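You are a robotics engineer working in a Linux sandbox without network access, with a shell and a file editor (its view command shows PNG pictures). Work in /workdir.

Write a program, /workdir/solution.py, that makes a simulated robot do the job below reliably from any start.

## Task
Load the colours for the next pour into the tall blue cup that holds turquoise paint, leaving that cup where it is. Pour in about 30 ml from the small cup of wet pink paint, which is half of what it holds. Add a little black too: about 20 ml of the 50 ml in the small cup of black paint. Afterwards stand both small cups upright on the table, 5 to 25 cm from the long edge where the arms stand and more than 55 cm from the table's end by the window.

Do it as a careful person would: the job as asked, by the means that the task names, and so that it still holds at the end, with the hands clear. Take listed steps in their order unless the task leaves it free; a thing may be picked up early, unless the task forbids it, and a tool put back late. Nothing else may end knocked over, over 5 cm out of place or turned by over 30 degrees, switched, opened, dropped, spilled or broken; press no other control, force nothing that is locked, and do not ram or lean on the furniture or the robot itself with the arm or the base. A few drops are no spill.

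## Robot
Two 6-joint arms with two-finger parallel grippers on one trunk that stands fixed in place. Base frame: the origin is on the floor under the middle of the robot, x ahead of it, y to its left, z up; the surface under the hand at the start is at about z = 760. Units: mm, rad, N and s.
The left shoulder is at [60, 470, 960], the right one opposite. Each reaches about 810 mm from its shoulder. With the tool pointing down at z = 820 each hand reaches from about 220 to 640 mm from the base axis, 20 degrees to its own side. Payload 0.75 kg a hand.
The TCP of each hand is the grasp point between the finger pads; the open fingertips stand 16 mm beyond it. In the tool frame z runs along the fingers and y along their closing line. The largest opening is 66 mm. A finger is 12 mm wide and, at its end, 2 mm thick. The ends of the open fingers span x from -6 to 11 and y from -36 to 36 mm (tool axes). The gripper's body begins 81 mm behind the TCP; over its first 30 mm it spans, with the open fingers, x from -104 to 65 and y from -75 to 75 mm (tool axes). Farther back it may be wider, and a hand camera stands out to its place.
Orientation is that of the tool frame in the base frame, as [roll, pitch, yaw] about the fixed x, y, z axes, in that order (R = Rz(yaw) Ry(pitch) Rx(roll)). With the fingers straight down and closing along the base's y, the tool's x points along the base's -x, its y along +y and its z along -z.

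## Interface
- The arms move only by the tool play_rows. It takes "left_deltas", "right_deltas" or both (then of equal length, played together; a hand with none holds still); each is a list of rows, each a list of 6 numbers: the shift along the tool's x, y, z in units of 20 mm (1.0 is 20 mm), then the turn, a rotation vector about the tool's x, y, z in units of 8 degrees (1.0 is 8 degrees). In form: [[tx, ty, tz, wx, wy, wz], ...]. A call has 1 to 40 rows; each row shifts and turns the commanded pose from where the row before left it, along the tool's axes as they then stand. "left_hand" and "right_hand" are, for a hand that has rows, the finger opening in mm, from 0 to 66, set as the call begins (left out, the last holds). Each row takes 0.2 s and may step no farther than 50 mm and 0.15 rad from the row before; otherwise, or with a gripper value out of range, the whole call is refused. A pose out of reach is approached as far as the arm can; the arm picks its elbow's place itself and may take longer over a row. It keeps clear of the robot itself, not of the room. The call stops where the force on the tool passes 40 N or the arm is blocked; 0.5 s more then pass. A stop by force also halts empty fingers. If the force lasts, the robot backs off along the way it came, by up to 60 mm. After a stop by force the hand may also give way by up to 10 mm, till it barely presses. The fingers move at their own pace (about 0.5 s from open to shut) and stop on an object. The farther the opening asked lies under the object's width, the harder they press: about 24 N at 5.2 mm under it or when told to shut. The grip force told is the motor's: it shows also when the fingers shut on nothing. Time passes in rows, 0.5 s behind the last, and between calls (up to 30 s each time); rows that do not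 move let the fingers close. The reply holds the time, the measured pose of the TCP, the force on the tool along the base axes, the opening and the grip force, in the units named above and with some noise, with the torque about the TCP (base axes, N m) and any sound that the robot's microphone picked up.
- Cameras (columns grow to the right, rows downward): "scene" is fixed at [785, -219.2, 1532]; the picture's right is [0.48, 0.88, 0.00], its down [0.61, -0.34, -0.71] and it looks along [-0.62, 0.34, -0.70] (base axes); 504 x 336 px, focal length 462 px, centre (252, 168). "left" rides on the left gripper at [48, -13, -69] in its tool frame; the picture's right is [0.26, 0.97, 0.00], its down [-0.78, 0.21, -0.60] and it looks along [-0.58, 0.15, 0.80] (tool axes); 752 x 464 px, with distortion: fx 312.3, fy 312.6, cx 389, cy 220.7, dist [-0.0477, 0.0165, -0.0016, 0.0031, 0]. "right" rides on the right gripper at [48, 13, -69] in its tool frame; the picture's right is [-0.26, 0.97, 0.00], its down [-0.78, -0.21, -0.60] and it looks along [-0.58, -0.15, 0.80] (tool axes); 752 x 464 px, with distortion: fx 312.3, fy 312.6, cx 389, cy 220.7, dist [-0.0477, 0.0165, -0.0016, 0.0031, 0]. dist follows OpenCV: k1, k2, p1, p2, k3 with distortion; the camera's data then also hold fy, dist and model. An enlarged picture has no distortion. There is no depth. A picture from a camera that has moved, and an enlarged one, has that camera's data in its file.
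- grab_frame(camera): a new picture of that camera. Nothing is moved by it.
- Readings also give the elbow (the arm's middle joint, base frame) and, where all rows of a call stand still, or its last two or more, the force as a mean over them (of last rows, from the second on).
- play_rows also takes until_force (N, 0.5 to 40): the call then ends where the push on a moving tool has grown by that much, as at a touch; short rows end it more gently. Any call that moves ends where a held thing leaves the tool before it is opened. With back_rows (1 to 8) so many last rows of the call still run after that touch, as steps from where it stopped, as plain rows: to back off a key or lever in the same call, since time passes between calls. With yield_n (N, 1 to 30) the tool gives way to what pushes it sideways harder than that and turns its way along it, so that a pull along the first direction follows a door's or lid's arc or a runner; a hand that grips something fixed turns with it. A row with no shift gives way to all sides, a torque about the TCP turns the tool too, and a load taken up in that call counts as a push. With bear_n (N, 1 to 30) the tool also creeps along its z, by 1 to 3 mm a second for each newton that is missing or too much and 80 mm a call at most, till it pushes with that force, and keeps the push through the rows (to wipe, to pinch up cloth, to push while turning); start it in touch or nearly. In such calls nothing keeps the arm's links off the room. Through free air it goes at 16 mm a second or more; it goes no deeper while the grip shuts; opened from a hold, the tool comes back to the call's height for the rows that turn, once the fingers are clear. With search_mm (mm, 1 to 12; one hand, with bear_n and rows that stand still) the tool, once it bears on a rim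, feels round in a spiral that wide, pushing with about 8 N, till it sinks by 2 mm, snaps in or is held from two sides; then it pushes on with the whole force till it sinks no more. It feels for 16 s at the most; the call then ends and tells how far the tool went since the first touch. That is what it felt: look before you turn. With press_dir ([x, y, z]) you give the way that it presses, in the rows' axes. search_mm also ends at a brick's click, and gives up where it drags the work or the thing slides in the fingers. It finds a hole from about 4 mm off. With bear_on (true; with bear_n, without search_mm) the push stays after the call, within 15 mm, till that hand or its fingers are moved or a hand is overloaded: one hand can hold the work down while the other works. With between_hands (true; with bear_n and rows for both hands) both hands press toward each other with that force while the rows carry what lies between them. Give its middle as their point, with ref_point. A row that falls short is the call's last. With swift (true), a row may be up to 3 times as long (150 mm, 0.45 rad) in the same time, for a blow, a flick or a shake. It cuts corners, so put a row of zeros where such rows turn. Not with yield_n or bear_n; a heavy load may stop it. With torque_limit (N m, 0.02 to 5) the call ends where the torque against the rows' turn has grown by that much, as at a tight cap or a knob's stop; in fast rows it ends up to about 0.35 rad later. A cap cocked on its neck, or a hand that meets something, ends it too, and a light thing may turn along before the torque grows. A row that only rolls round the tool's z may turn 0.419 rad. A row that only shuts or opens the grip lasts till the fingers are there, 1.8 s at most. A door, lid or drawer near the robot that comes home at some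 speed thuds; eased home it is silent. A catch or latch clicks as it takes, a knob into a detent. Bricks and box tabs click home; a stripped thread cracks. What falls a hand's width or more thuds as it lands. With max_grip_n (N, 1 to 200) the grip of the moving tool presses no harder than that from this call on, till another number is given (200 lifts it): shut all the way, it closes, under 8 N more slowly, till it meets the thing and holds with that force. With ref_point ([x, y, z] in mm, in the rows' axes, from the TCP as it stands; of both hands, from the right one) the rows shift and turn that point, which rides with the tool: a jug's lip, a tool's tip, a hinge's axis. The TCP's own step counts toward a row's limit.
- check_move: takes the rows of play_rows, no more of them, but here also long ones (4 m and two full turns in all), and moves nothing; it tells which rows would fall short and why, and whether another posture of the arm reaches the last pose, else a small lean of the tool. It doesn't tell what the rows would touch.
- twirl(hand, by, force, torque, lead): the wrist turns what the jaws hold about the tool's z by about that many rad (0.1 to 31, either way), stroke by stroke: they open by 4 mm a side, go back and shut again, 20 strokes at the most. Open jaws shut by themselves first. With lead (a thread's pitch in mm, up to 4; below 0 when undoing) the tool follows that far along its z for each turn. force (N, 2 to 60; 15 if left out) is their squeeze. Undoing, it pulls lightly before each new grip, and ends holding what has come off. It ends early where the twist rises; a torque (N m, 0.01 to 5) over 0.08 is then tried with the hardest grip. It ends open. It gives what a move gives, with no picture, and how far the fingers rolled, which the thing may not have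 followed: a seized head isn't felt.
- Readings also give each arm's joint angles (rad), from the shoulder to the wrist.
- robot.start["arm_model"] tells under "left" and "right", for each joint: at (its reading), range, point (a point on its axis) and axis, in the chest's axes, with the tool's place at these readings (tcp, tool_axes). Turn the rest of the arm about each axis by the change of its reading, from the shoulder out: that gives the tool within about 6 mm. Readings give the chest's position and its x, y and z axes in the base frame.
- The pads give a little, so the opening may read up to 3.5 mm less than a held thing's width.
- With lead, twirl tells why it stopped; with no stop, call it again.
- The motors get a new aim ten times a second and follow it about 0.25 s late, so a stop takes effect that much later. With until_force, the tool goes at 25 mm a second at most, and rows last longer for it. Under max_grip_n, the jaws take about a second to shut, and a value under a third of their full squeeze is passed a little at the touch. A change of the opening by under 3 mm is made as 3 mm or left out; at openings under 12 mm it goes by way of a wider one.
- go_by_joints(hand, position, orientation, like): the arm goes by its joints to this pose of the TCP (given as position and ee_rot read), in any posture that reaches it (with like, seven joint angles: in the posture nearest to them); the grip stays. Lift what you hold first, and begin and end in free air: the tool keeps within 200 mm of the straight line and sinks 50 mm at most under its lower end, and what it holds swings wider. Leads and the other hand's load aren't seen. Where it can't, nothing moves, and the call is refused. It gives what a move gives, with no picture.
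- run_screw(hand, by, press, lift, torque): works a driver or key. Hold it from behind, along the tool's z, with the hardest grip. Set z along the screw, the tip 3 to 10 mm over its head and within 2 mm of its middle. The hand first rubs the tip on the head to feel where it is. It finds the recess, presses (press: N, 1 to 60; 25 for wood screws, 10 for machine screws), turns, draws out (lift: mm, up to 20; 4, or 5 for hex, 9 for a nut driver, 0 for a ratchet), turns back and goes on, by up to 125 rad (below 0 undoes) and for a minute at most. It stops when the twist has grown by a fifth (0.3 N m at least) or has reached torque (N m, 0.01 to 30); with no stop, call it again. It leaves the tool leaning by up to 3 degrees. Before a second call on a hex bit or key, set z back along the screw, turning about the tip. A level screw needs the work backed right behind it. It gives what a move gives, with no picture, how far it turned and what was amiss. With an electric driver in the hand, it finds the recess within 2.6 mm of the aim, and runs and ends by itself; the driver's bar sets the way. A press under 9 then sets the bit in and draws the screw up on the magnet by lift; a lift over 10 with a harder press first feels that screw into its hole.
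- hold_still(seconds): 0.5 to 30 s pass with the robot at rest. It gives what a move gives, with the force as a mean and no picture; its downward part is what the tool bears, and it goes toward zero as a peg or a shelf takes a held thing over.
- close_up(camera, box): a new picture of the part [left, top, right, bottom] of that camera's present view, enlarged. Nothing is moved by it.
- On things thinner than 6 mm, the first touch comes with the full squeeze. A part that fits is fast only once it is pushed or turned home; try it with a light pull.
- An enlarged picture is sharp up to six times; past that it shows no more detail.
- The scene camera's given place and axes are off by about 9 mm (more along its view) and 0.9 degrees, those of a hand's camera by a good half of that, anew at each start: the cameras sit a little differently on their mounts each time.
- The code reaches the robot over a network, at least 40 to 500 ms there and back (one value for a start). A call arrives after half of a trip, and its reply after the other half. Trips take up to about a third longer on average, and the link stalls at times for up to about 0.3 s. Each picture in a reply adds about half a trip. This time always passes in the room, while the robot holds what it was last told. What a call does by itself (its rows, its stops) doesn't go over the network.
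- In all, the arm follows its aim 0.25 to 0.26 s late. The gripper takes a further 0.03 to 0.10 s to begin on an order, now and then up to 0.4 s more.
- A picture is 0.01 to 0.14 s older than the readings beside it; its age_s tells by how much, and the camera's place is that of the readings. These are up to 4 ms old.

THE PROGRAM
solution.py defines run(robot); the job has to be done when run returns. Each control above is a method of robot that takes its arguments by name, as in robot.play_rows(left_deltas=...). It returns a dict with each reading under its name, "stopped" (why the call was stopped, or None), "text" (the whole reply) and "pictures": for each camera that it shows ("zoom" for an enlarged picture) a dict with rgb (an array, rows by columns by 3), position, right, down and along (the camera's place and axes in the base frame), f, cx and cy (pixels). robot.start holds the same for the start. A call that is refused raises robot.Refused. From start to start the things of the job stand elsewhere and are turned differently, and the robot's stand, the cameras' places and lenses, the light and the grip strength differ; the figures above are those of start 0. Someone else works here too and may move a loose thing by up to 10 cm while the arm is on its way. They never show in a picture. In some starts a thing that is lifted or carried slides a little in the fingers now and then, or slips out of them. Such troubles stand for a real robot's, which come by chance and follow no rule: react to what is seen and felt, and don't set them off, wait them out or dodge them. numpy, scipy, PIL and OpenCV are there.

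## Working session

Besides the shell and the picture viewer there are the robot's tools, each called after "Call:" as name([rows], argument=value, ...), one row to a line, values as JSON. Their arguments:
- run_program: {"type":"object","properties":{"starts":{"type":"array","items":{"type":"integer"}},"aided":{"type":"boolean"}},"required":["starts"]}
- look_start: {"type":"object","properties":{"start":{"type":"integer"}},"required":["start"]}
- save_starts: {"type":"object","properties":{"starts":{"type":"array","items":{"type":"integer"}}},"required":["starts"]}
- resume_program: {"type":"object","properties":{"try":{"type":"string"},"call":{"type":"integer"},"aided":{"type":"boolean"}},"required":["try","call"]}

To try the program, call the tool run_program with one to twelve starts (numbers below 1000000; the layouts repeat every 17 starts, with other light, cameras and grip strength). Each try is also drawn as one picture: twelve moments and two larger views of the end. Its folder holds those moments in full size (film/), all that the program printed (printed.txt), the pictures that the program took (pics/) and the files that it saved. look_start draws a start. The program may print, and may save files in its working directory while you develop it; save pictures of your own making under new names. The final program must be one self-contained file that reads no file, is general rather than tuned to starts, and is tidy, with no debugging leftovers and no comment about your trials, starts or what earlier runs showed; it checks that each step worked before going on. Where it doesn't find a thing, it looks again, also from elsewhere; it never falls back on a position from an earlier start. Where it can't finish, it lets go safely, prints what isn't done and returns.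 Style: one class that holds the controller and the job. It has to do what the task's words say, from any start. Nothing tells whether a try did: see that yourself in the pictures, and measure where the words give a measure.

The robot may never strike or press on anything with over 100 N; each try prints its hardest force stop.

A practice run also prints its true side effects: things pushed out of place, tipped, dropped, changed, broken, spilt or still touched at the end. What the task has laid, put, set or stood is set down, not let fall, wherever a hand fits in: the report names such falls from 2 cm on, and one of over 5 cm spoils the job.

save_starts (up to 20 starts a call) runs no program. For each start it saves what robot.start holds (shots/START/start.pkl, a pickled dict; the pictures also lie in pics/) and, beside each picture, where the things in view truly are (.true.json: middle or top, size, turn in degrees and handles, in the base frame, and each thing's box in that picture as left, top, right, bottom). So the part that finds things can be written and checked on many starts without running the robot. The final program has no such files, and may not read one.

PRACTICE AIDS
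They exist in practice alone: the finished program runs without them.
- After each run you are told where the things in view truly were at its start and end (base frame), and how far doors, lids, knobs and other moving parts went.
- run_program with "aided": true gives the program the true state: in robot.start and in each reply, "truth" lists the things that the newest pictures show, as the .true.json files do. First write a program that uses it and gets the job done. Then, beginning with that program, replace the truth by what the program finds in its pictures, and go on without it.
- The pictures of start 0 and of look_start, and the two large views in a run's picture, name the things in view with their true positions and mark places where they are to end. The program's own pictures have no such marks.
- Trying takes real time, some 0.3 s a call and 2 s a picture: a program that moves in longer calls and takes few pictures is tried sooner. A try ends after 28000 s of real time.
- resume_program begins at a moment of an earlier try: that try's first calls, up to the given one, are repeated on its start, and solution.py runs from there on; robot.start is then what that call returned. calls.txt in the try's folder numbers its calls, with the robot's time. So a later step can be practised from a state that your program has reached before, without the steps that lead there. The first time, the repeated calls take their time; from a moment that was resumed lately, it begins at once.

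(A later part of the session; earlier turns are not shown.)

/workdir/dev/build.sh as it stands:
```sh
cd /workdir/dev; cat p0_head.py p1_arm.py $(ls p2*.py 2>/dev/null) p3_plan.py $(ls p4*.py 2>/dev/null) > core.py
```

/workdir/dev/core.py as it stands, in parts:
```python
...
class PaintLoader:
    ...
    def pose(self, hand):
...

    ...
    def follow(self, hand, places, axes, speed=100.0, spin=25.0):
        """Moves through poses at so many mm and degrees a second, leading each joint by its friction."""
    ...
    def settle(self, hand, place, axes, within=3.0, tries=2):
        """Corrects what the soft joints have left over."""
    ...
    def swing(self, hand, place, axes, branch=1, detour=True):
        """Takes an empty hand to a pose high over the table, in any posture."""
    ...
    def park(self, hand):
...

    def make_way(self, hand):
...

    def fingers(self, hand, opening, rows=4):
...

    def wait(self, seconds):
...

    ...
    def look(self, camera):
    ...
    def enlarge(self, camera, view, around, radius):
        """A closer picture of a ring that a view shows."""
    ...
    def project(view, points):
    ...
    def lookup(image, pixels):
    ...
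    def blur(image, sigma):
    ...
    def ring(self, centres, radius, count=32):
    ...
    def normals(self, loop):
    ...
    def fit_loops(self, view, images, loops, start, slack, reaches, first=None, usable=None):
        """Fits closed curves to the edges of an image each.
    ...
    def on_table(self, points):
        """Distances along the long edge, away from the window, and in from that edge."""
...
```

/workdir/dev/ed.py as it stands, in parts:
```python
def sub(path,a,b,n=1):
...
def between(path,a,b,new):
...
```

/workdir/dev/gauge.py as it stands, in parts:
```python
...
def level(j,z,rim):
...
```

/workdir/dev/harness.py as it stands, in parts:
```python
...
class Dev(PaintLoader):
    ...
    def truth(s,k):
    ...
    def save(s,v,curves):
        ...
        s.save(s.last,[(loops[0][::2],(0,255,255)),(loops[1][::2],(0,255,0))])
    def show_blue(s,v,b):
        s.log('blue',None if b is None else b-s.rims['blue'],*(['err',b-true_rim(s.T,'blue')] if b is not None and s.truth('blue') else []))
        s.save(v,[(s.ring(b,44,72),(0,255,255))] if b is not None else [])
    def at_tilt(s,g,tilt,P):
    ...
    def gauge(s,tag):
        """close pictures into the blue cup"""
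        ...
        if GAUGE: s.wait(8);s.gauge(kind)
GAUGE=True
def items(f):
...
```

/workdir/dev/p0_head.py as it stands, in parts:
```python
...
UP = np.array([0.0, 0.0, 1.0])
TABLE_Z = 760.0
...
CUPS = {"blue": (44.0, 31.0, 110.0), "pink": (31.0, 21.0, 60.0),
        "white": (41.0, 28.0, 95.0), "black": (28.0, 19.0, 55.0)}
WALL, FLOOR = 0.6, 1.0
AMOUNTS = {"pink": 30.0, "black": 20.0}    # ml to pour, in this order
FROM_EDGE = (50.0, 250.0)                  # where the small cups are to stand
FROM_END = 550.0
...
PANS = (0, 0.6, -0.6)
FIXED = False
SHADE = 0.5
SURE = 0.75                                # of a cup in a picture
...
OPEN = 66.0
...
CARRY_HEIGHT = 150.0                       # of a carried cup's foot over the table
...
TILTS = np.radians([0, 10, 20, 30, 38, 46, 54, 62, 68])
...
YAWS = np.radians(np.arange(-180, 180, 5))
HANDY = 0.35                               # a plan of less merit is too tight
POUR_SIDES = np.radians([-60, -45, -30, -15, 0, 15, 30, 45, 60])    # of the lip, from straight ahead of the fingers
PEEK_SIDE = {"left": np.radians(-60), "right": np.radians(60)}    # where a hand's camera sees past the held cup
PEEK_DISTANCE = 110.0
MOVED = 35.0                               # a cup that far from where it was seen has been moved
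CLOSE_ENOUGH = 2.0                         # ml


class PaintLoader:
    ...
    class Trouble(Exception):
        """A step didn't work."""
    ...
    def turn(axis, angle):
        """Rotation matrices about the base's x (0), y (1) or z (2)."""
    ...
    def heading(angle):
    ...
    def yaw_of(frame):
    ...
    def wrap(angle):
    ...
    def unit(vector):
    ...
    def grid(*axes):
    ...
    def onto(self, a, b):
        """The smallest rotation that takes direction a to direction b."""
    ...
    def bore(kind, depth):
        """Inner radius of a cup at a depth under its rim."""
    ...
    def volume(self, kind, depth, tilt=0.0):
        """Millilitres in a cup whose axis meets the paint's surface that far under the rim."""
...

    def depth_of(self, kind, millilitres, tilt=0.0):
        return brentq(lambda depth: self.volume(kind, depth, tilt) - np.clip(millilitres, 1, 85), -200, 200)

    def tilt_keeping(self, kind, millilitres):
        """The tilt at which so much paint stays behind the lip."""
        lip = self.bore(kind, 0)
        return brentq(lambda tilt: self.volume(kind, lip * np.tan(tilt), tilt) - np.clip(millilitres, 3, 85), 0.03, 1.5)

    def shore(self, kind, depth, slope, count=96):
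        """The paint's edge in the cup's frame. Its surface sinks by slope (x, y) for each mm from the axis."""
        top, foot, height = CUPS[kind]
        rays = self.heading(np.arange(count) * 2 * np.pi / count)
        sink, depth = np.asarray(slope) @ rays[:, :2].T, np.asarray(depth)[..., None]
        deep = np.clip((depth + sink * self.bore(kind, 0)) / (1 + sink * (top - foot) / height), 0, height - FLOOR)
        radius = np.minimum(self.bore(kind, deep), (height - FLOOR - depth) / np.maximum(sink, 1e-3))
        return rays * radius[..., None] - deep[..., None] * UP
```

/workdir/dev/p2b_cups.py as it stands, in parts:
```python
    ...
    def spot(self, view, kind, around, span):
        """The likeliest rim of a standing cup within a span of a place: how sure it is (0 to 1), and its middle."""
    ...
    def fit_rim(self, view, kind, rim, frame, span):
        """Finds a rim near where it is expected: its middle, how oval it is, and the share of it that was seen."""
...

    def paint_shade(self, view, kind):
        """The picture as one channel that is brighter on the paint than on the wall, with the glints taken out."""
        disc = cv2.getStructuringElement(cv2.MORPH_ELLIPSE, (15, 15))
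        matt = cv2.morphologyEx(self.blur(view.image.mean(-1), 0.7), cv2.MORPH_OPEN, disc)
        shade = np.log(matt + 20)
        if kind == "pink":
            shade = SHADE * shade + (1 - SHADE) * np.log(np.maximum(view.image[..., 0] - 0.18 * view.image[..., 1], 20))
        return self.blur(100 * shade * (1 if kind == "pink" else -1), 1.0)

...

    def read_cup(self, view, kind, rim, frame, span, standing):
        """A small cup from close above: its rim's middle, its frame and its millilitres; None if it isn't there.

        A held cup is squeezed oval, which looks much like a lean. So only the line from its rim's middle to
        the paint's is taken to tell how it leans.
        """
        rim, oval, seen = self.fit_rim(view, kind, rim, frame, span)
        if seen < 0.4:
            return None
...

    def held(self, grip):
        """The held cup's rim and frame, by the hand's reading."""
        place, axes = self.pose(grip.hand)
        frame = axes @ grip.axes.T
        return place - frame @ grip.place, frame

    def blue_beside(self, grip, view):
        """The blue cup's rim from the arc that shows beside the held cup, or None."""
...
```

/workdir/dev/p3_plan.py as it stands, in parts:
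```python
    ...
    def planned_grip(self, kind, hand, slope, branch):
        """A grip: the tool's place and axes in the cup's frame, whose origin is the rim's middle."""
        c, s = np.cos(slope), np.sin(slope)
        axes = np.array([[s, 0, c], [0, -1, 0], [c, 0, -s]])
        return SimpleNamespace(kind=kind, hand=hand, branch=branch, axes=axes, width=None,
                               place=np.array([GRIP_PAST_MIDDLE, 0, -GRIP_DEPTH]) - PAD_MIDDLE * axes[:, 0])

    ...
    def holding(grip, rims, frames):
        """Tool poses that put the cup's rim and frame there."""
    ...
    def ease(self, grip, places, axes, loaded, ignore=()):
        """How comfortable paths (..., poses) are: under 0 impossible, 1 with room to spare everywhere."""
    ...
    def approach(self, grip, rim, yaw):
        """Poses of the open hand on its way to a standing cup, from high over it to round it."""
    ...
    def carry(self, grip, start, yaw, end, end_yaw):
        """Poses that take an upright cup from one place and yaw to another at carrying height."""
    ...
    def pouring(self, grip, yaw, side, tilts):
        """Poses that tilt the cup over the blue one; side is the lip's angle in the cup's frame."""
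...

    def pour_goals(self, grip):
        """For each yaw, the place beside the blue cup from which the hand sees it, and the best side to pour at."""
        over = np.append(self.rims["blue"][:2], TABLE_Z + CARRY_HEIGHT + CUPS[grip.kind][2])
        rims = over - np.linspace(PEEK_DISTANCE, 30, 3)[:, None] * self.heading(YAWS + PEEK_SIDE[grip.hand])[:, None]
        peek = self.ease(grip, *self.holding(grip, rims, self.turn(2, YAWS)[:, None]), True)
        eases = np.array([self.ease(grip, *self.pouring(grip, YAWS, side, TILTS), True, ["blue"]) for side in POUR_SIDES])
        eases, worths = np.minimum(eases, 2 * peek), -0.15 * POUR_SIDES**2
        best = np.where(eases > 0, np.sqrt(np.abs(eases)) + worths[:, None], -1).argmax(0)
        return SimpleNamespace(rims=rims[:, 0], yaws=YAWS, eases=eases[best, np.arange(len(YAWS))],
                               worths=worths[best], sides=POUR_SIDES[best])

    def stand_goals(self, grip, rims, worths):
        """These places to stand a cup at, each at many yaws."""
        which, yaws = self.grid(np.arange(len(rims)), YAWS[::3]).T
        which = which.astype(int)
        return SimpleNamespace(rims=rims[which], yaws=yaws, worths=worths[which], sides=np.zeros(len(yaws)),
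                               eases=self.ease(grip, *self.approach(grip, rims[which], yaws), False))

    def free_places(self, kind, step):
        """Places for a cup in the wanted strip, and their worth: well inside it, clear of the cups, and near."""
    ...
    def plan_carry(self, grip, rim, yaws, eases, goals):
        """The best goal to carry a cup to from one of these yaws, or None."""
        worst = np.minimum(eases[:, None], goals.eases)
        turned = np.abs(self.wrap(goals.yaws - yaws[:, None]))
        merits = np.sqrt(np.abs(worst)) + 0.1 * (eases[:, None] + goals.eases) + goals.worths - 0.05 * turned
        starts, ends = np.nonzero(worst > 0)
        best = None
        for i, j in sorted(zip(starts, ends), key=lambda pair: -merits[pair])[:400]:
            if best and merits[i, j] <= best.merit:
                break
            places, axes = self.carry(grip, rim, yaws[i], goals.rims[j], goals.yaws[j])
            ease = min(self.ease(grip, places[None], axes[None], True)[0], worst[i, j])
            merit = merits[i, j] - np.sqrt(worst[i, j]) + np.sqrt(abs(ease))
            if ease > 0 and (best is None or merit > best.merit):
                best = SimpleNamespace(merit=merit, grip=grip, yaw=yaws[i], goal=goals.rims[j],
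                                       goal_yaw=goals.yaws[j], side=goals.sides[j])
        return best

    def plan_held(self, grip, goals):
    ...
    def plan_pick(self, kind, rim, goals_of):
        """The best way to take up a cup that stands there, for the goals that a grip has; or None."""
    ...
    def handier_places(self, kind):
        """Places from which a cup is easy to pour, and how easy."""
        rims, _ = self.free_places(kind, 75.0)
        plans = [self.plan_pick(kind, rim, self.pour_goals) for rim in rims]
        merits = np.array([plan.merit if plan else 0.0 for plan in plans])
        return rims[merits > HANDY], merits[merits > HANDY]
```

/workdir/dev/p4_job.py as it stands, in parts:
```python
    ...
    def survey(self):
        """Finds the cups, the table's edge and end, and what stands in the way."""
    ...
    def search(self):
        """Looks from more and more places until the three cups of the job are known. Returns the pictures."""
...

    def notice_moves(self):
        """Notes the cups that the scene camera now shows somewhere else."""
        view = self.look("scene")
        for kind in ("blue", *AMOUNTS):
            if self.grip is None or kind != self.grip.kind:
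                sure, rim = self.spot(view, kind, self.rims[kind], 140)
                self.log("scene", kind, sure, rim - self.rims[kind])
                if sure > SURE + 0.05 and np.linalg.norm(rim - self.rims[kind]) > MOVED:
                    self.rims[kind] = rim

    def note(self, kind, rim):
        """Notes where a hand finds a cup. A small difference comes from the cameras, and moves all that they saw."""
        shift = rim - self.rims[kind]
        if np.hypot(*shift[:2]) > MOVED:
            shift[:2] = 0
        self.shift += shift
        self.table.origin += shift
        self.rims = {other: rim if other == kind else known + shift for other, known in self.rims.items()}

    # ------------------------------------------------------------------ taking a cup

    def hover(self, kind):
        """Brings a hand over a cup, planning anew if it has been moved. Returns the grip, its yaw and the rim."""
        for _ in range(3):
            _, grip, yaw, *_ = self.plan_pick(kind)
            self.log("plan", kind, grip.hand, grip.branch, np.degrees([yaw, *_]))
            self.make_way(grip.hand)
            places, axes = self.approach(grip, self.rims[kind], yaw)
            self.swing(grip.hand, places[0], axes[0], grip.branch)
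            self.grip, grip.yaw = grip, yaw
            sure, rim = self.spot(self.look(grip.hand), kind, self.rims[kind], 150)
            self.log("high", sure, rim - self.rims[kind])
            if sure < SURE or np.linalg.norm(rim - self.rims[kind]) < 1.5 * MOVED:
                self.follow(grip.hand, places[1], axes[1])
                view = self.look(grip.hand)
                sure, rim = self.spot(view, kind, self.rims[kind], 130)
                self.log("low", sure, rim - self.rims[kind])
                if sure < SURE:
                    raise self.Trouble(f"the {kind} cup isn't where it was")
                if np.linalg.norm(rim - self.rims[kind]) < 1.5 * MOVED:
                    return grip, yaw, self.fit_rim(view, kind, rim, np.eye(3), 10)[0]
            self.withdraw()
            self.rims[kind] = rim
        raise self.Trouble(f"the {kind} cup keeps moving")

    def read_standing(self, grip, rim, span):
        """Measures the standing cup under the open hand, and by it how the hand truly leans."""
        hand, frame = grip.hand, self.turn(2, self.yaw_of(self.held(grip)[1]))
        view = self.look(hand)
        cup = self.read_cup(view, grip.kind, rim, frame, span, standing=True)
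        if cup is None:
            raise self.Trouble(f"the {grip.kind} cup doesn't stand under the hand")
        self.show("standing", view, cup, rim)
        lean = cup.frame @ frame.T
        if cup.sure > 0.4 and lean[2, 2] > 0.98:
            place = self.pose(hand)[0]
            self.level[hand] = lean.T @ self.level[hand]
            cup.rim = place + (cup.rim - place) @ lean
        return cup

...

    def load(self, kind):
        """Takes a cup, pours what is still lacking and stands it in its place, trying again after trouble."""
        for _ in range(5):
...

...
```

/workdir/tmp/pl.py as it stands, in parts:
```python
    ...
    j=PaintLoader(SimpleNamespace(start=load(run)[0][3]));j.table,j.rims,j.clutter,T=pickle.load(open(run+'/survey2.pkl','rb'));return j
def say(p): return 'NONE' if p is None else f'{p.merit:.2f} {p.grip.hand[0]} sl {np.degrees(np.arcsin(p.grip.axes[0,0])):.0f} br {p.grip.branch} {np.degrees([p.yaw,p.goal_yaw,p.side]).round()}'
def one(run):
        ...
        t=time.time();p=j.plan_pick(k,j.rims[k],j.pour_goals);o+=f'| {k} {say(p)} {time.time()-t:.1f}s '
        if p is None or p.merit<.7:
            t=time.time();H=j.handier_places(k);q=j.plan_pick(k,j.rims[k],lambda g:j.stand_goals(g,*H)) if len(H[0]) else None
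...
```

```bash
cd /workdir/dev; python3 - <<'E'
from ed import *
between('p3_plan.py','    def pour_goals','    def stand_goals','''    def pour_goals(self, grip):
        """For each yaw, the best side to pour at, and the places beside the blue cup from which the hand sees it."""
        eases = np.array([self.ease(grip, *self.pouring(grip, YAWS, side, TILTS), True, ["blue"]) for side in POUR_SIDES])
        worths = -0.15 * POUR_SIDES**2
        best = np.where(eases > 0, np.sqrt(np.abs(eases)) + worths[:, None], -1).argmax(0)
        which, bearings = self.grid(np.arange(len(YAWS)), PEEK_BEARINGS).T
        yaws, best, which = YAWS[which.astype(int)], best[which.astype(int)], which.astype(int)
        over = np.append(self.rims["blue"][:2], TABLE_Z + CARRY_HEIGHT + CUPS[grip.kind][2])
        rims = over - np.linspace(PEEK_DISTANCE, 30, 3)[:, None] * self.heading(yaws + bearings)[:, None]
        peek = self.ease(grip, *self.holding(grip, rims, self.turn(2, yaws)[:, None]), True)
        half_hidden = (bearings > 0) == (grip.hand == "left")    # by the finger nearer to the camera
        return SimpleNamespace(rims=rims[:, 0], yaws=yaws, eases=np.minimum(eases[best, which], peek),
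                               worths=worths[best] - 0.08 * half_hidden, sides=POUR_SIDES[best])

''')
sub('p3_plan.py','best = SimpleNamespace(merit=merit, grip=grip,','best = SimpleNamespace(merit=merit, ease=ease, grip=grip,')
sub('p3_plan.py','''        merits = np.array([plan.merit if plan else 0.0 for plan in plans])
        return rims[merits > HANDY], merits[merits > HANDY]''','''        merits = np.array([plan.merit if plan and plan.ease > 2 * TIGHT else 0.0 for plan in plans])
        return rims[merits > 0], merits[merits > 0]''')
sub('p0_head.py','HANDY = 0.35                               # a plan of less merit is too tight','TIGHT = 0.2                                # a cup is first put elsewhere if pouring it would be less easy than this')
between('p0_head.py','PEEK_SIDE =','PEEK_DISTANCE','PEEK_BEARINGS = np.radians([-60, 60])      # where a hand\'s camera sees past the held cup\n')
sub('p0_head.py','CLOSE_ENOUGH = 2.0                         # ml','''CLOSE_ENOUGH = 2.0                         # ml
STIRRED = 2.3                              # ml that just-poured paint, with its rounded edge, reads too low
CLING = np.radians(3)                      # paint needs about that much more tilt than water''')
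sub('p0_head.py','FIXED = False\nSHADE = 0.5','FIXED = False')
between('p2b_cups.py','    def paint_shade','    def held(','''    def paint_shade(self, view, kind, rim):
        """The picture as one channel that is brighter on the paint than on the wall, with the glints taken out."""
        disc = cv2.getStructuringElement(cv2.MORPH_ELLIPSE, (15, 15))
        shade = np.log(cv2.morphologyEx(self.blur(view.image.mean(-1), 0.7), cv2.MORPH_OPEN, disc) + 20)
        if kind == "black":
            return self.blur(-100 * shade, 1.0)
        red, green, _ = np.moveaxis(view.image, -1, 0)
        clipped = min(3 * np.mean(self.lookup(red, self.project(view, self.ring(rim, 0.5 * CUPS[kind][0]))) > 245), 1)
        return self.blur(100 * (clipped * shade + (1 - clipped) * np.log(np.maximum(red - 0.18 * green, 20))), 1.0)

    def read_cup(self, view, kind, rim, frame, span):
        """A small upright cup from close above: its rim's middle, its axis and its millilitres; None if not there.

        The rim and the paint's edge may each be squeezed oval. Their sizes tell how deep the paint lies.
        """
        rim, oval, seen = self.fit_rim(view, kind, rim, frame, span)
        if seen < 0.4:
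            return None
        top, _, height = CUPS[kind]
        circle = self.ring(np.zeros(3), 1.0, 128)

        def loops(x):
            down = np.array([x[3], x[4], -1]) * x[5]
            return [x[:3] + (top - WALL / 2) * circle * [1 + x[6], 1 - x[6], 1] @ frame.T,
                    x[:3] + (down + self.bore(kind, x[5]) * circle * [1 + x[7], 1 - x[7], 1]) @ frame.T]

        shade = self.paint_shade(view, kind, rim)
        rise = np.stack([cv2.Sobel(shade, -1, 1, 0), cv2.Sobel(shade, -1, 0, 1)], -1) / 8
        step = 1.5 * np.linalg.norm(rim - height / 2 * UP - view.place) / view.focal[0]
        shifts = self.grid(*[np.arange(-6, 6.01, step)] * 2, [0])
        options = []
        for depth, squeeze in self.grid(np.arange(0.2 * height, 0.9 * height, 1.5 * step), [0, 0.025, 0.05]):
            edge = loops(np.array([*rim, 0, 0, depth, oval, squeeze]))[1]
            pixels = self.project(view, edge[::2])
            moves = self.project(view, edge.mean(0) + shifts) - self.project(view, edge.mean(0))
            score = np.tanh((self.lookup(rise, pixels + moves[:, None]) * self.normals(pixels)).sum(-1) / 4).mean(-1)
            options.append((score.max(), depth, squeeze, edge + shifts[score.argmax()]))
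        sure, depth, squeeze, edge = max(options, key=lambda option: option[0])
        start = np.array([*rim, 0, 0, depth, oval, squeeze])
        values, hits = self.fit_loops(view, [self.blur(view.image, 1.0), shade], loops, start,
                                      np.array([5, 5, 5, 0.1, 0.1, 3, 0.02, 0.02]), (4, 3, 2.5), [loops(start)[0], edge])
        self.debug = loops(values), [o[:2] for o in options], hits, values
        return SimpleNamespace(rim=values[:3], axis=frame @ self.unit(np.append(-values[3:5], 1)), sure=sure,
                               paint=self.volume(kind, values[5]))

''')
between('p0_head.py','    def depth_of','    def tilt_keeping','')
between('p0_head.py','    def shore',None,'')
between('p4_job.py','    # ------------------------------------------------------------------ taking a cup',None,'''    # ------------------------------------------------------------------ taking a cup

    def plan_next(self, kind):
        """How to take a cup and where to: to the blue cup, to a handier place for that, or to its final place."""
        rim = self.rims[kind]
        if self.lacking(kind) < CLOSE_ENOUGH:
            places, plan = self.free_places(kind, 25.0), None
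        else:
            plan = self.plan_pick(kind, rim, self.pour_goals)
            if plan and plan.ease > TIGHT:
                return plan, True
            places = self.handier_places(kind)
        move = self.plan_pick(kind, rim, lambda grip: self.stand_goals(grip, *places)) if len(places[0]) else None
        if plan and (move is None or move.ease < 1.5 * plan.ease):
            return plan, True
        if move is None:
            raise self.Trouble(f"no hand can take the {kind} cup where it has to go")
        return move, False

    def hover(self, kind):
        """Brings a hand over a cup, planning anew if it has been moved. Returns the plan and whether it pours."""
        for _ in range(3):
            self.notice_moves()
            plan, pours = self.plan_next(kind)
            grip, known = plan.grip, self.rims[kind]
            self.log("plan", kind, pours, grip.hand, grip.branch, plan.ease, np.degrees([plan.yaw, plan.goal_yaw, plan.side]))
            self.make_way(grip.hand)
            places, axes = self.approach(grip, known, plan.yaw)
            self.swing(grip.hand, places[0], axes[0], grip.branch)
            self.grip, grip.yaw, grip.home = grip, plan.yaw, known
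            sure, rim = self.spot(self.look(grip.hand), kind, known, 150)
            self.log("high", sure, rim - known)
            if sure < SURE or np.linalg.norm(rim - known) < 1.5 * MOVED:
                self.follow(grip.hand, places[1], axes[1])
                view = self.look(grip.hand)
                sure, rim = self.spot(view, kind, known, 130)
                self.log("low", sure, rim - known)
                if sure < SURE:
                    raise self.Trouble(f"the {kind} cup isn't where it was")
                if np.linalg.norm(rim - known) < 1.5 * MOVED:
                    grip.home = self.fit_rim(view, kind, rim, np.eye(3), 10)[0]
                    return plan, pours
            self.withdraw()
            self.rims[kind] = rim
        raise self.Trouble(f"the {kind} cup keeps moving")

    def read_standing(self, grip, rim):
        """Finds the standing cup under the open hand, and by it how the hand truly leans."""
        hand, frame = grip.hand, self.turn(2, self.yaw_of(self.held(grip)[1]))
        view = self.look(hand)
        rim, _, seen = self.fit_rim(view, grip.kind, rim, frame, 16)
        if seen < 0.4:
            raise self.Trouble(f"the {grip.kind} cup doesn't stand under the hand")
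        view = self.enlarge(hand, view, rim, 1.3 * CUPS[grip.kind][0])
        for _ in range(2):
            cup = self.read_cup(view, grip.kind, rim, frame, 3)
            self.show("standing", view, cup, rim)
            if cup is None or cup.sure < 0.4 or cup.axis[2] < 0.98:
                return rim
            rim, frame = cup.rim, self.onto(frame[:, 2], cup.axis) @ frame
        upright, place = self.onto(cup.axis, UP), self.pose(hand)[0]
        self.level[hand] = upright @ self.level[hand]
        return place + upright @ (rim - place)

    def take(self, grip):
        """Grips the cup that the hand is over and lifts it."""
        hand, kind, rim, frame = grip.hand, grip.kind, grip.home, self.turn(2, grip.yaw)
        places, axes = self.approach(grip, rim, grip.yaw)
        self.follow(hand, places[2], axes[2], speed=70.0)
        rim = self.read_standing(grip, rim)
        places, axes = self.approach(grip, rim, grip.yaw)
        self.follow(hand, places[3], axes[3], speed=50.0)
        self.settle(hand, places[3], axes[3])
        for _ in range(4):
            self.follow(hand, *self.holding(grip, rim, frame), speed=30.0)
            rim, _, seen = self.fit_rim(self.look(hand), kind, rim, frame, 12)
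            self.log("at cup", (self.held(grip)[0] - rim) @ frame, seen)
            if seen < 0.4:
                raise self.Trouble(f"the {kind} cup isn't between the fingers")
            if np.linalg.norm(self.held(grip)[0] - rim) < 4:
                break
        self.note(kind, rim)
        self.squeeze(grip)
        place, axes = self.pose(hand)
        grip.home, grip.place, grip.axes = rim, (place - rim) @ frame, frame.T @ axes
        self.follow(hand, *self.holding(grip, rim + 15 * UP, frame), speed=25.0)
        self.held_at_first.setdefault(kind, self.measure(grip))
        grip.first_place = grip.place
        places, axes = self.carry(grip, rim, grip.yaw, rim, grip.yaw)
        self.follow(hand, places[0], axes[0], speed=60.0)

    def holds(self, grip):
        return 2 * CUPS[grip.kind][1] - 4 < self.state[grip.hand + "_width"] < OPEN - 3

    def squeeze(self, grip):
        """Shuts the fingers on the cup."""
        self.fingers(grip.hand, 0, rows=7)
        self.log("shut", self.state[grip.hand + "_width"], self.state[grip.hand + "_gripper_force"])
        if not self.holds(grip):
            raise self.Trouble(f"the fingers didn't get the {grip.kind} cup")
        if FIXED:
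            self.fingers(grip.hand, self.state[grip.hand + "_width"] - FIXED, rows=3)

    def measure(self, grip):
        """Looks into the upright held cup. Notes where it has slid to, and returns its millilitres."""
        for _ in range(3):
            if not self.holds(grip):
                raise self.Trouble(f"the {grip.kind} cup has slipped out of the fingers")
            rim, frame = self.held(grip)
            view = self.look(grip.hand)
            cup = self.read_cup(view, grip.kind, rim, frame, 13)
            self.show("held", view, cup, rim)
            if cup is not None and cup.sure > 0.4:
                grip.place = grip.place + (rim - cup.rim) @ frame
                return cup.paint
            self.wait(1.5)
        raise self.Trouble(f"the {grip.kind} cup isn't seen clearly in the fingers")

    # ------------------------------------------------------------------ pouring

    def lacking(self, kind):
        return AMOUNTS[kind] - self.poured[kind]

    def go(self, grip, rim, yaw):
        """Carries the upright cup to over a place."""
        start, frame = self.held(grip)
        self.follow(grip.hand, *self.carry(grip, start, self.yaw_of(frame), rim, yaw))

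    def find_blue(self, grip):
        """Carries the cup to the blue one and looks where that is. Returns how to pour."""
        looked_at = None
        for _ in range(5):
            self.notice_moves()
            plan = self.plan_held(grip, self.pour_goals(grip))
            if plan is None:
                raise self.Trouble("the blue cup is out of this grip's reach")
            self.log("pour plan", plan.ease, np.degrees([plan.goal_yaw, plan.side]))
            if looked_at is not None and abs(self.wrap(plan.goal_yaw - looked_at)) < 0.3:
                return plan
            self.go(grip, plan.goal, plan.goal_yaw)
            view, known = self.look(grip.hand), self.rims["blue"]
            blue = self.blue_beside(grip, view)
            self.show_blue(view, blue)
            if blue is not None:
                self.note("blue", np.append(blue[:2], known[2]))
            looked_at = plan.goal_yaw if blue is not None and np.linalg.norm(blue - known) < MOVED else None
        raise self.Trouble("the blue cup isn't under the hand")

    def tip(self, grip, plan, begins, tilt):
        """Tilts the cup to where the paint begins to run, gently on to the full tilt, and back upright.

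        Returns the tilt reached, or None if the cup slid on the way and so wasn't tilted all the way.
        """
        def way(start, end):
            return self.pouring(grip, plan.goal_yaw, plan.side, np.linspace(start, end, 7))

        before = min(begins, tilt) - np.radians(9)
        self.follow(grip.hand, *way(0, before), speed=60.0, spin=20.0)
        rim, frame = self.held(grip)
        found, _, seen = self.fit_rim(self.look(grip.hand), grip.kind, rim, frame, 6)
        self.log("before", (found - rim) @ frame, seen)
        steady = seen > 0.4 and np.linalg.norm(found - rim) < 3.5
        if steady:
            self.follow(grip.hand, *way(before, tilt), speed=40.0, spin=8.0)
            self.wait(2.0)
            self.at_tilt(grip, tilt, way(0, tilt)[0][-1])
        reached = np.arccos(self.held(grip)[1][2, 2])
        self.follow(grip.hand, *way(reached, 0), speed=60.0, spin=20.0)
        return reached if steady else None

    def pour(self, grip):
        """Pours in rounds. The first aims at a half, and tells how much more tilt than water the paint needs."""
        kind, plan = grip.kind, None
        cling, share = CLING, 0.5
        for _ in range(8):
            if plan is None or "blue" not in self.notice_moves():
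                plan = self.find_blue(grip)
                self.go(grip, self.rims["blue"] - CUPS[kind][0] * self.heading(plan.goal_yaw + plan.side), plan.goal_yaw)
                self.measure(grip)
            slid = grip.place - grip.first_place
            if np.hypot(*slid[:2]) > 7 or abs(slid[2]) > 11:
                raise self.Trouble(f"the {kind} cup has slid too far in the fingers")
            paint, place = self.held_at_first[kind] - self.poured[kind], grip.place
            tilt = self.tilt_keeping(kind, paint - share * self.lacking(kind)) + cling
            if tilt > TILTS[-1] or cling > 5 * CLING:
                break
            reached = self.tip(grip, plan, self.tilt_keeping(kind, paint) + cling, tilt)
            self.wait(1.0)
            left = self.measure(grip) + STIRRED
            self.poured[kind] = max(self.poured[kind], self.held_at_first[kind] - left)
            self.log("round", kind, "poured", self.poured[kind], "cling", np.degrees(cling), reached and np.degrees(reached - self.tilt_keeping(kind, left)))
            if self.lacking(kind) < CLOSE_ENOUGH:
                return
            if reached is not None:
                found = reached - self.tilt_keeping(kind, left)
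                cling, share = found if share < 1 else max(found, cling + 0.012), 1.0
            if np.hypot(*(grip.place - place)[:2]) > 2.5:
                cling, share = cling - CLING / 2, 0.5
        raise self.Trouble(f"the {kind} paint didn't run as it should")

    # ------------------------------------------------------------------ setting a cup down

    def put_down(self, grip, rim, yaw):
        """Stands the upright held cup at a place, takes the hand away and sees that the cup stands there."""
        hand, frame = grip.hand, self.turn(2, yaw)
        self.go(grip, rim, yaw)
        self.follow(hand, *self.holding(grip, rim + 30 * UP, frame), speed=70.0)
        try:
            self.measure(grip)
        except self.Trouble as trouble:
            print(f"Setting the cup down without a look, as {trouble}.")
        self.follow(hand, *self.holding(grip, rim + np.outer([8, -4], UP), frame), speed=18.0)
        self.log("down", self.held(grip)[0] - rim, self.state[hand + "_ft_force"], self.state[hand + "_width"])
        self.rims[grip.kind] = rim = np.append(self.held(grip)[0][:2], rim[2])
        self.withdraw(stages=(3, 2))
        self.rims[grip.kind][:2] = self.read_standing(grip, rim)[:2]
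        self.withdraw()

    def put_away(self, grip):
        """Stands the held cup where it is wanted or, if this grip can't, back where it stood."""
        self.notice_moves()
        plan = self.plan_held(grip, self.stand_goals(grip, *self.free_places(grip.kind, 25.0)))
        self.log("place", plan and plan.ease, plan and self.on_table(plan.goal) - [self.table.end, 0])
        self.put_down(grip, *((plan.goal, plan.goal_yaw) if plan else (grip.home, grip.yaw)))

    def withdraw(self, stages=(3, 2, 1, 0)):
        """Opens the hand and backs it up out of the cups' way."""
        grip = self.grip
        if self.state[grip.hand + "_width"] < OPEN - 1:
            self.fingers(grip.hand, OPEN)
        rim, frame = self.held(grip)
        rim[2] = min(rim[2], grip.home[2] + 20)
        places, axes = self.approach(grip, rim, self.yaw_of(frame))
        for stage in stages:
            if places[stage, 2] > self.pose(grip.hand)[0][2] - 3:
                self.follow(grip.hand, places[stage], axes[stage], speed=40.0 if stage > 1 else 100.0)
        if 0 in stages:
            self.grip = None

    def recover(self):
        """After trouble: stands a cup that is still held back where it was, and takes the hands away."""
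        grip = self.grip
        if grip is not None and self.holds(grip):
            rim, frame = self.held(grip)
            if rim[2] > grip.home[2] + 25:
                rim[2] = TABLE_Z + CARRY_HEIGHT + CUPS[grip.kind][2]
                self.follow(grip.hand, *self.holding(grip, rim, self.onto(frame[:, 2], UP) @ frame), speed=60.0)
                self.put_down(grip, grip.home, grip.yaw)
            else:
                self.follow(grip.hand, *self.holding(grip, np.append(rim[:2], grip.home[2] - 2), frame), speed=18.0)
        if self.grip is not None:
            self.withdraw()
        for hand in self.shoulder:
            self.park(hand)

    # ------------------------------------------------------------------ the job

    def in_place(self, kind):
        if kind not in self.rims or self.table.end is None:
            return False
        along, inward = self.on_table(self.rims[kind])
        return along - self.table.end > FROM_END + 20 and FROM_EDGE[0] + 10 < inward < FROM_EDGE[1] - 10

    def undone(self):
        """The cups that still have to be poured from or stood in place."""
        return [kind for kind in AMOUNTS if self.lacking(kind) >= CLOSE_ENOUGH or not self.in_place(kind)]

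    def handle(self, kind):
        """Takes a cup, pours from it if that is due and can be done from there, and stands it down."""
        plan, pours = self.hover(kind)
        self.take(plan.grip)
        if pours:
            self.pour(plan.grip)
            self.put_away(plan.grip)
        else:
            self.put_down(plan.grip, plan.goal, plan.goal_yaw)

    def work(self):
        """Does the job, going on from what it finds after any trouble."""
        shaken = False
        for _ in range(12):
            try:
                if shaken:
                    self.recover()
                    self.rims = {kind: rim for kind, rim in self.rims.items() if kind == "white"}
                if self.clutter:
                    self.search()
                else:
                    self.survey()
                    self.log("survey", self.table.end, *[self.on_table(r) for r in self.rims.values()])
                shaken = False
                if self.undone():
                    self.handle(self.undone()[0])
                if not self.undone():
                    self.recover()
                    shaken = not set(AMOUNTS) <= self.notice_moves()
                    if not self.undone():
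                        break
            except self.Trouble as trouble:
                print(f"Starting over from here, as {trouble}.")
                shaken = True
        print(self.poured, [self.in_place(kind) for kind in AMOUNTS])

    def log(self, *words):
        pass

    show = show_blue = at_tilt = log
''')
between('p4_job.py','    def notice_moves','    def note(','''    def notice_moves(self):
        """Notes the cups that the scene camera now shows somewhere else. Returns those that it shows unmoved."""
        view, unmoved = self.look("scene"), set()
        for kind in ("blue", *AMOUNTS):
            if self.grip is None or kind != self.grip.kind:
                sure, rim = self.spot(view, kind, self.rims[kind], 140)
                self.log("scene", kind, sure, rim - self.rims[kind])
                if sure > SURE - 0.15 and np.linalg.norm(rim - self.rims[kind]) < MOVED:
                    unmoved.add(kind)
                elif sure > SURE + 0.05:
                    self.rims[kind] = rim
        return unmoved

''')
sub('p3_plan.py','branch=branch, axes=axes, width=None,','branch=branch, axes=axes,')
s=open('harness.py').read()
i=s.index('    def read_cup');k=s.index('    def show_blue')
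s=s[:i]+'''    def read_cup(s,view,kind,rim,frame,span):
        s.last=view
        pickle.dump((s.robot.n,SimpleNamespace(**{**vars(view),'image':view.image.astype(np.uint8)}),kind,rim,frame,span,span<5,s.truth(kind)),open('cups.pkl','ab'))
        return super().read_cup(view,kind,rim,frame,span)
    def show(s,tag,v,cup,rim):
        g=s.grip;h=g.hand
        if cup is None: s.log(tag,'NOT SEEN');s.save(s.last,[]);return
        loops,opt,hits,x=s.debug;t=s.truth(g.kind);fr=s.held(g)[1]
        s.log(tag,'ml %.1f sure %.2f'%(cup.paint,cup.sure),hits,'moved',(cup.rim-rim)@fr,'lean',np.degrees(x[3:5]),'ov %.3f %.3f'%(x[6],x[7]),'w %.1f F %.1f'%(s.state[h+'_width'],s.state[h+'_gripper_force']),*(['tilt',t[1],'err',cup.rim-fr[:,2]*CUPS[g.kind][2]/2-t[0]] if t else []))
        s.save(s.last,[(loops[0][::2],(0,255,255)),(loops[1][::2],(0,255,0))])
'''+s[k:]
i=s.index('    def load(s');k=s.index('GAUGE=True')
s=s[:i]+'''    def handle(s,kind):
        if GAUGE and not hasattr(s,'gauged'): s.gauged=1;s.gauge('before')
        super().handle(kind)
        if GAUGE: s.wait(8);s.gauge(kind)
    def shore(s,kind,depth,slope,count): return s.ring(-depth*UP,s.bore(kind,depth),count)
    @staticmethod
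    def leaning(lean): return Rotation.from_rotvec([*lean,0]).as_matrix()
'''+s[k:]
s=s.replace('GAUGE=True','GAUGE=False')
open('harness.py','w').write(s)
E
sh build.sh; cd ..; export OMP_NUM_THREADS=1; sed -i 's/{p.merit:.2f}/{p.merit:.2f} e{p.ease:.2f}/; s/p.merit<.7/p.ease<.3/' tmp/pl.py; python3 tmp/pl.py; cat > solution.py <<'E'
import sys;sys.path.insert(0,'/workdir/dev')
import harness,core
def run(robot):
    core.FIXED=False
    harness.Dev(robot).work()
E
```

```text
17 | pink 1.19 e1.01 l sl 52 br 1 [65. 45.  0.] 0.2s | black 1.02 e0.85 l sl 52 br 1 [-90. -90. -15.] 0.2s 
18 | pink 1.08 e1.00 l sl 52 br 1 [40.  5. 45.] 0.2s | black 0.84 e0.62 l sl 52 br 1 [-40.  15.  30.] 0.2s 
19 | pink 1.15 e0.92 r sl 52 br 1 [45. 45.  0.] 0.3s | black 1.21 e1.01 r sl 52 br 1 [-55. -55.   0.] 0.3s 
20 | pink 1.12 e1.01 l sl 52 br 1 [-80. -80. -15.] 0.2s | black 1.06 e0.93 l sl 52 br 1 [-95. -90. -15.] 0.2s 
21 | pink 1.21 e1.01 l sl 52 br 1 [-85. -85.   0.] 0.3s | black 1.08 e0.81 l sl 52 br 1 [-90. -85.   0.] 0.4s 
22 | pink 1.12 e0.95 l sl 52 br 1 [20. 20. 30.] 0.1s | black 0.79 e0.68 l sl 52 br 1 [-95. -70. -45.] 0.2s 
23 | pink 0.49 e0.36 l sl 46 br 1 [  0. -20.  60.] 0.1s | black 1.05 e1.01 r sl 46 br 1 [ -5.   0. -45.] 0.1s 
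24 | pink 1.17 e1.01 l sl 52 br 1 [20. 20. 30.] 0.1s | black 1.08 e1.01 l sl 52 br 1 [-100. -100.  -30.] 0.2s 
25 | pink 1.09 e1.01 l sl 52 br 1 [35. 10. 45.] 0.1s | black 0.98 e0.80 l sl 52 br 1 [-30.  15.  30.] 0.2s 
26 | pink 0.68 e0.47 l sl 52 br 1 [-55. -85. -30.] 0.1s | black 1.02 e0.91 l sl 52 br 1 [-95. -95. -30.] 0.2s 
27 | pink 1.17 e1.00 l sl 52 br 1 [-90. -90. -30.] 0.1s | black 0.86 e0.77 r sl 46 br 1 [-35.  10. -45.] 0.2s 
28 | pink 1.16 e0.96 l sl 52 br 1 [-65. -85.   0.] 0.4s | black 0.91 e0.71 l sl 58 br 1 [-135. -155.    0.] 0.4s 
29 | pink 1.10 e1.01 l sl 46 br 1 [-85. -85. -30.] 0.1s | black 1.06 e0.95 r sl 52 br 1 [110. 110.  30.] 0.2s 
30 | pink 1.11 e1.01 l sl 52 br 1 [ 5.  5. 45.] 0.1s | black 0.87 e0.66 l sl 52 br 1 [-40.  15.  30.] 0.2s 
31 | pink 1.00 e0.96 r sl 52 br 1 [90. 90. 45.] 0.2s | black 1.11 e1.01 r sl 52 br 1 [-10.  -5. -45.] 0.1s 
32 | pink 0.78 e0.51 l sl 58 br 1 [55. 35. 15.] 0.2s | black 0.69 e0.59 r sl 46 br 1 [  5.  20. -60.] 0.1s 
33 | pink 1.20 e1.01 l sl 52 br 1 [35. 35. 15.] 0.1s | black 1.03 e0.84 l sl 52 br 1 [-95. -75. -30.] 0.2s 
```

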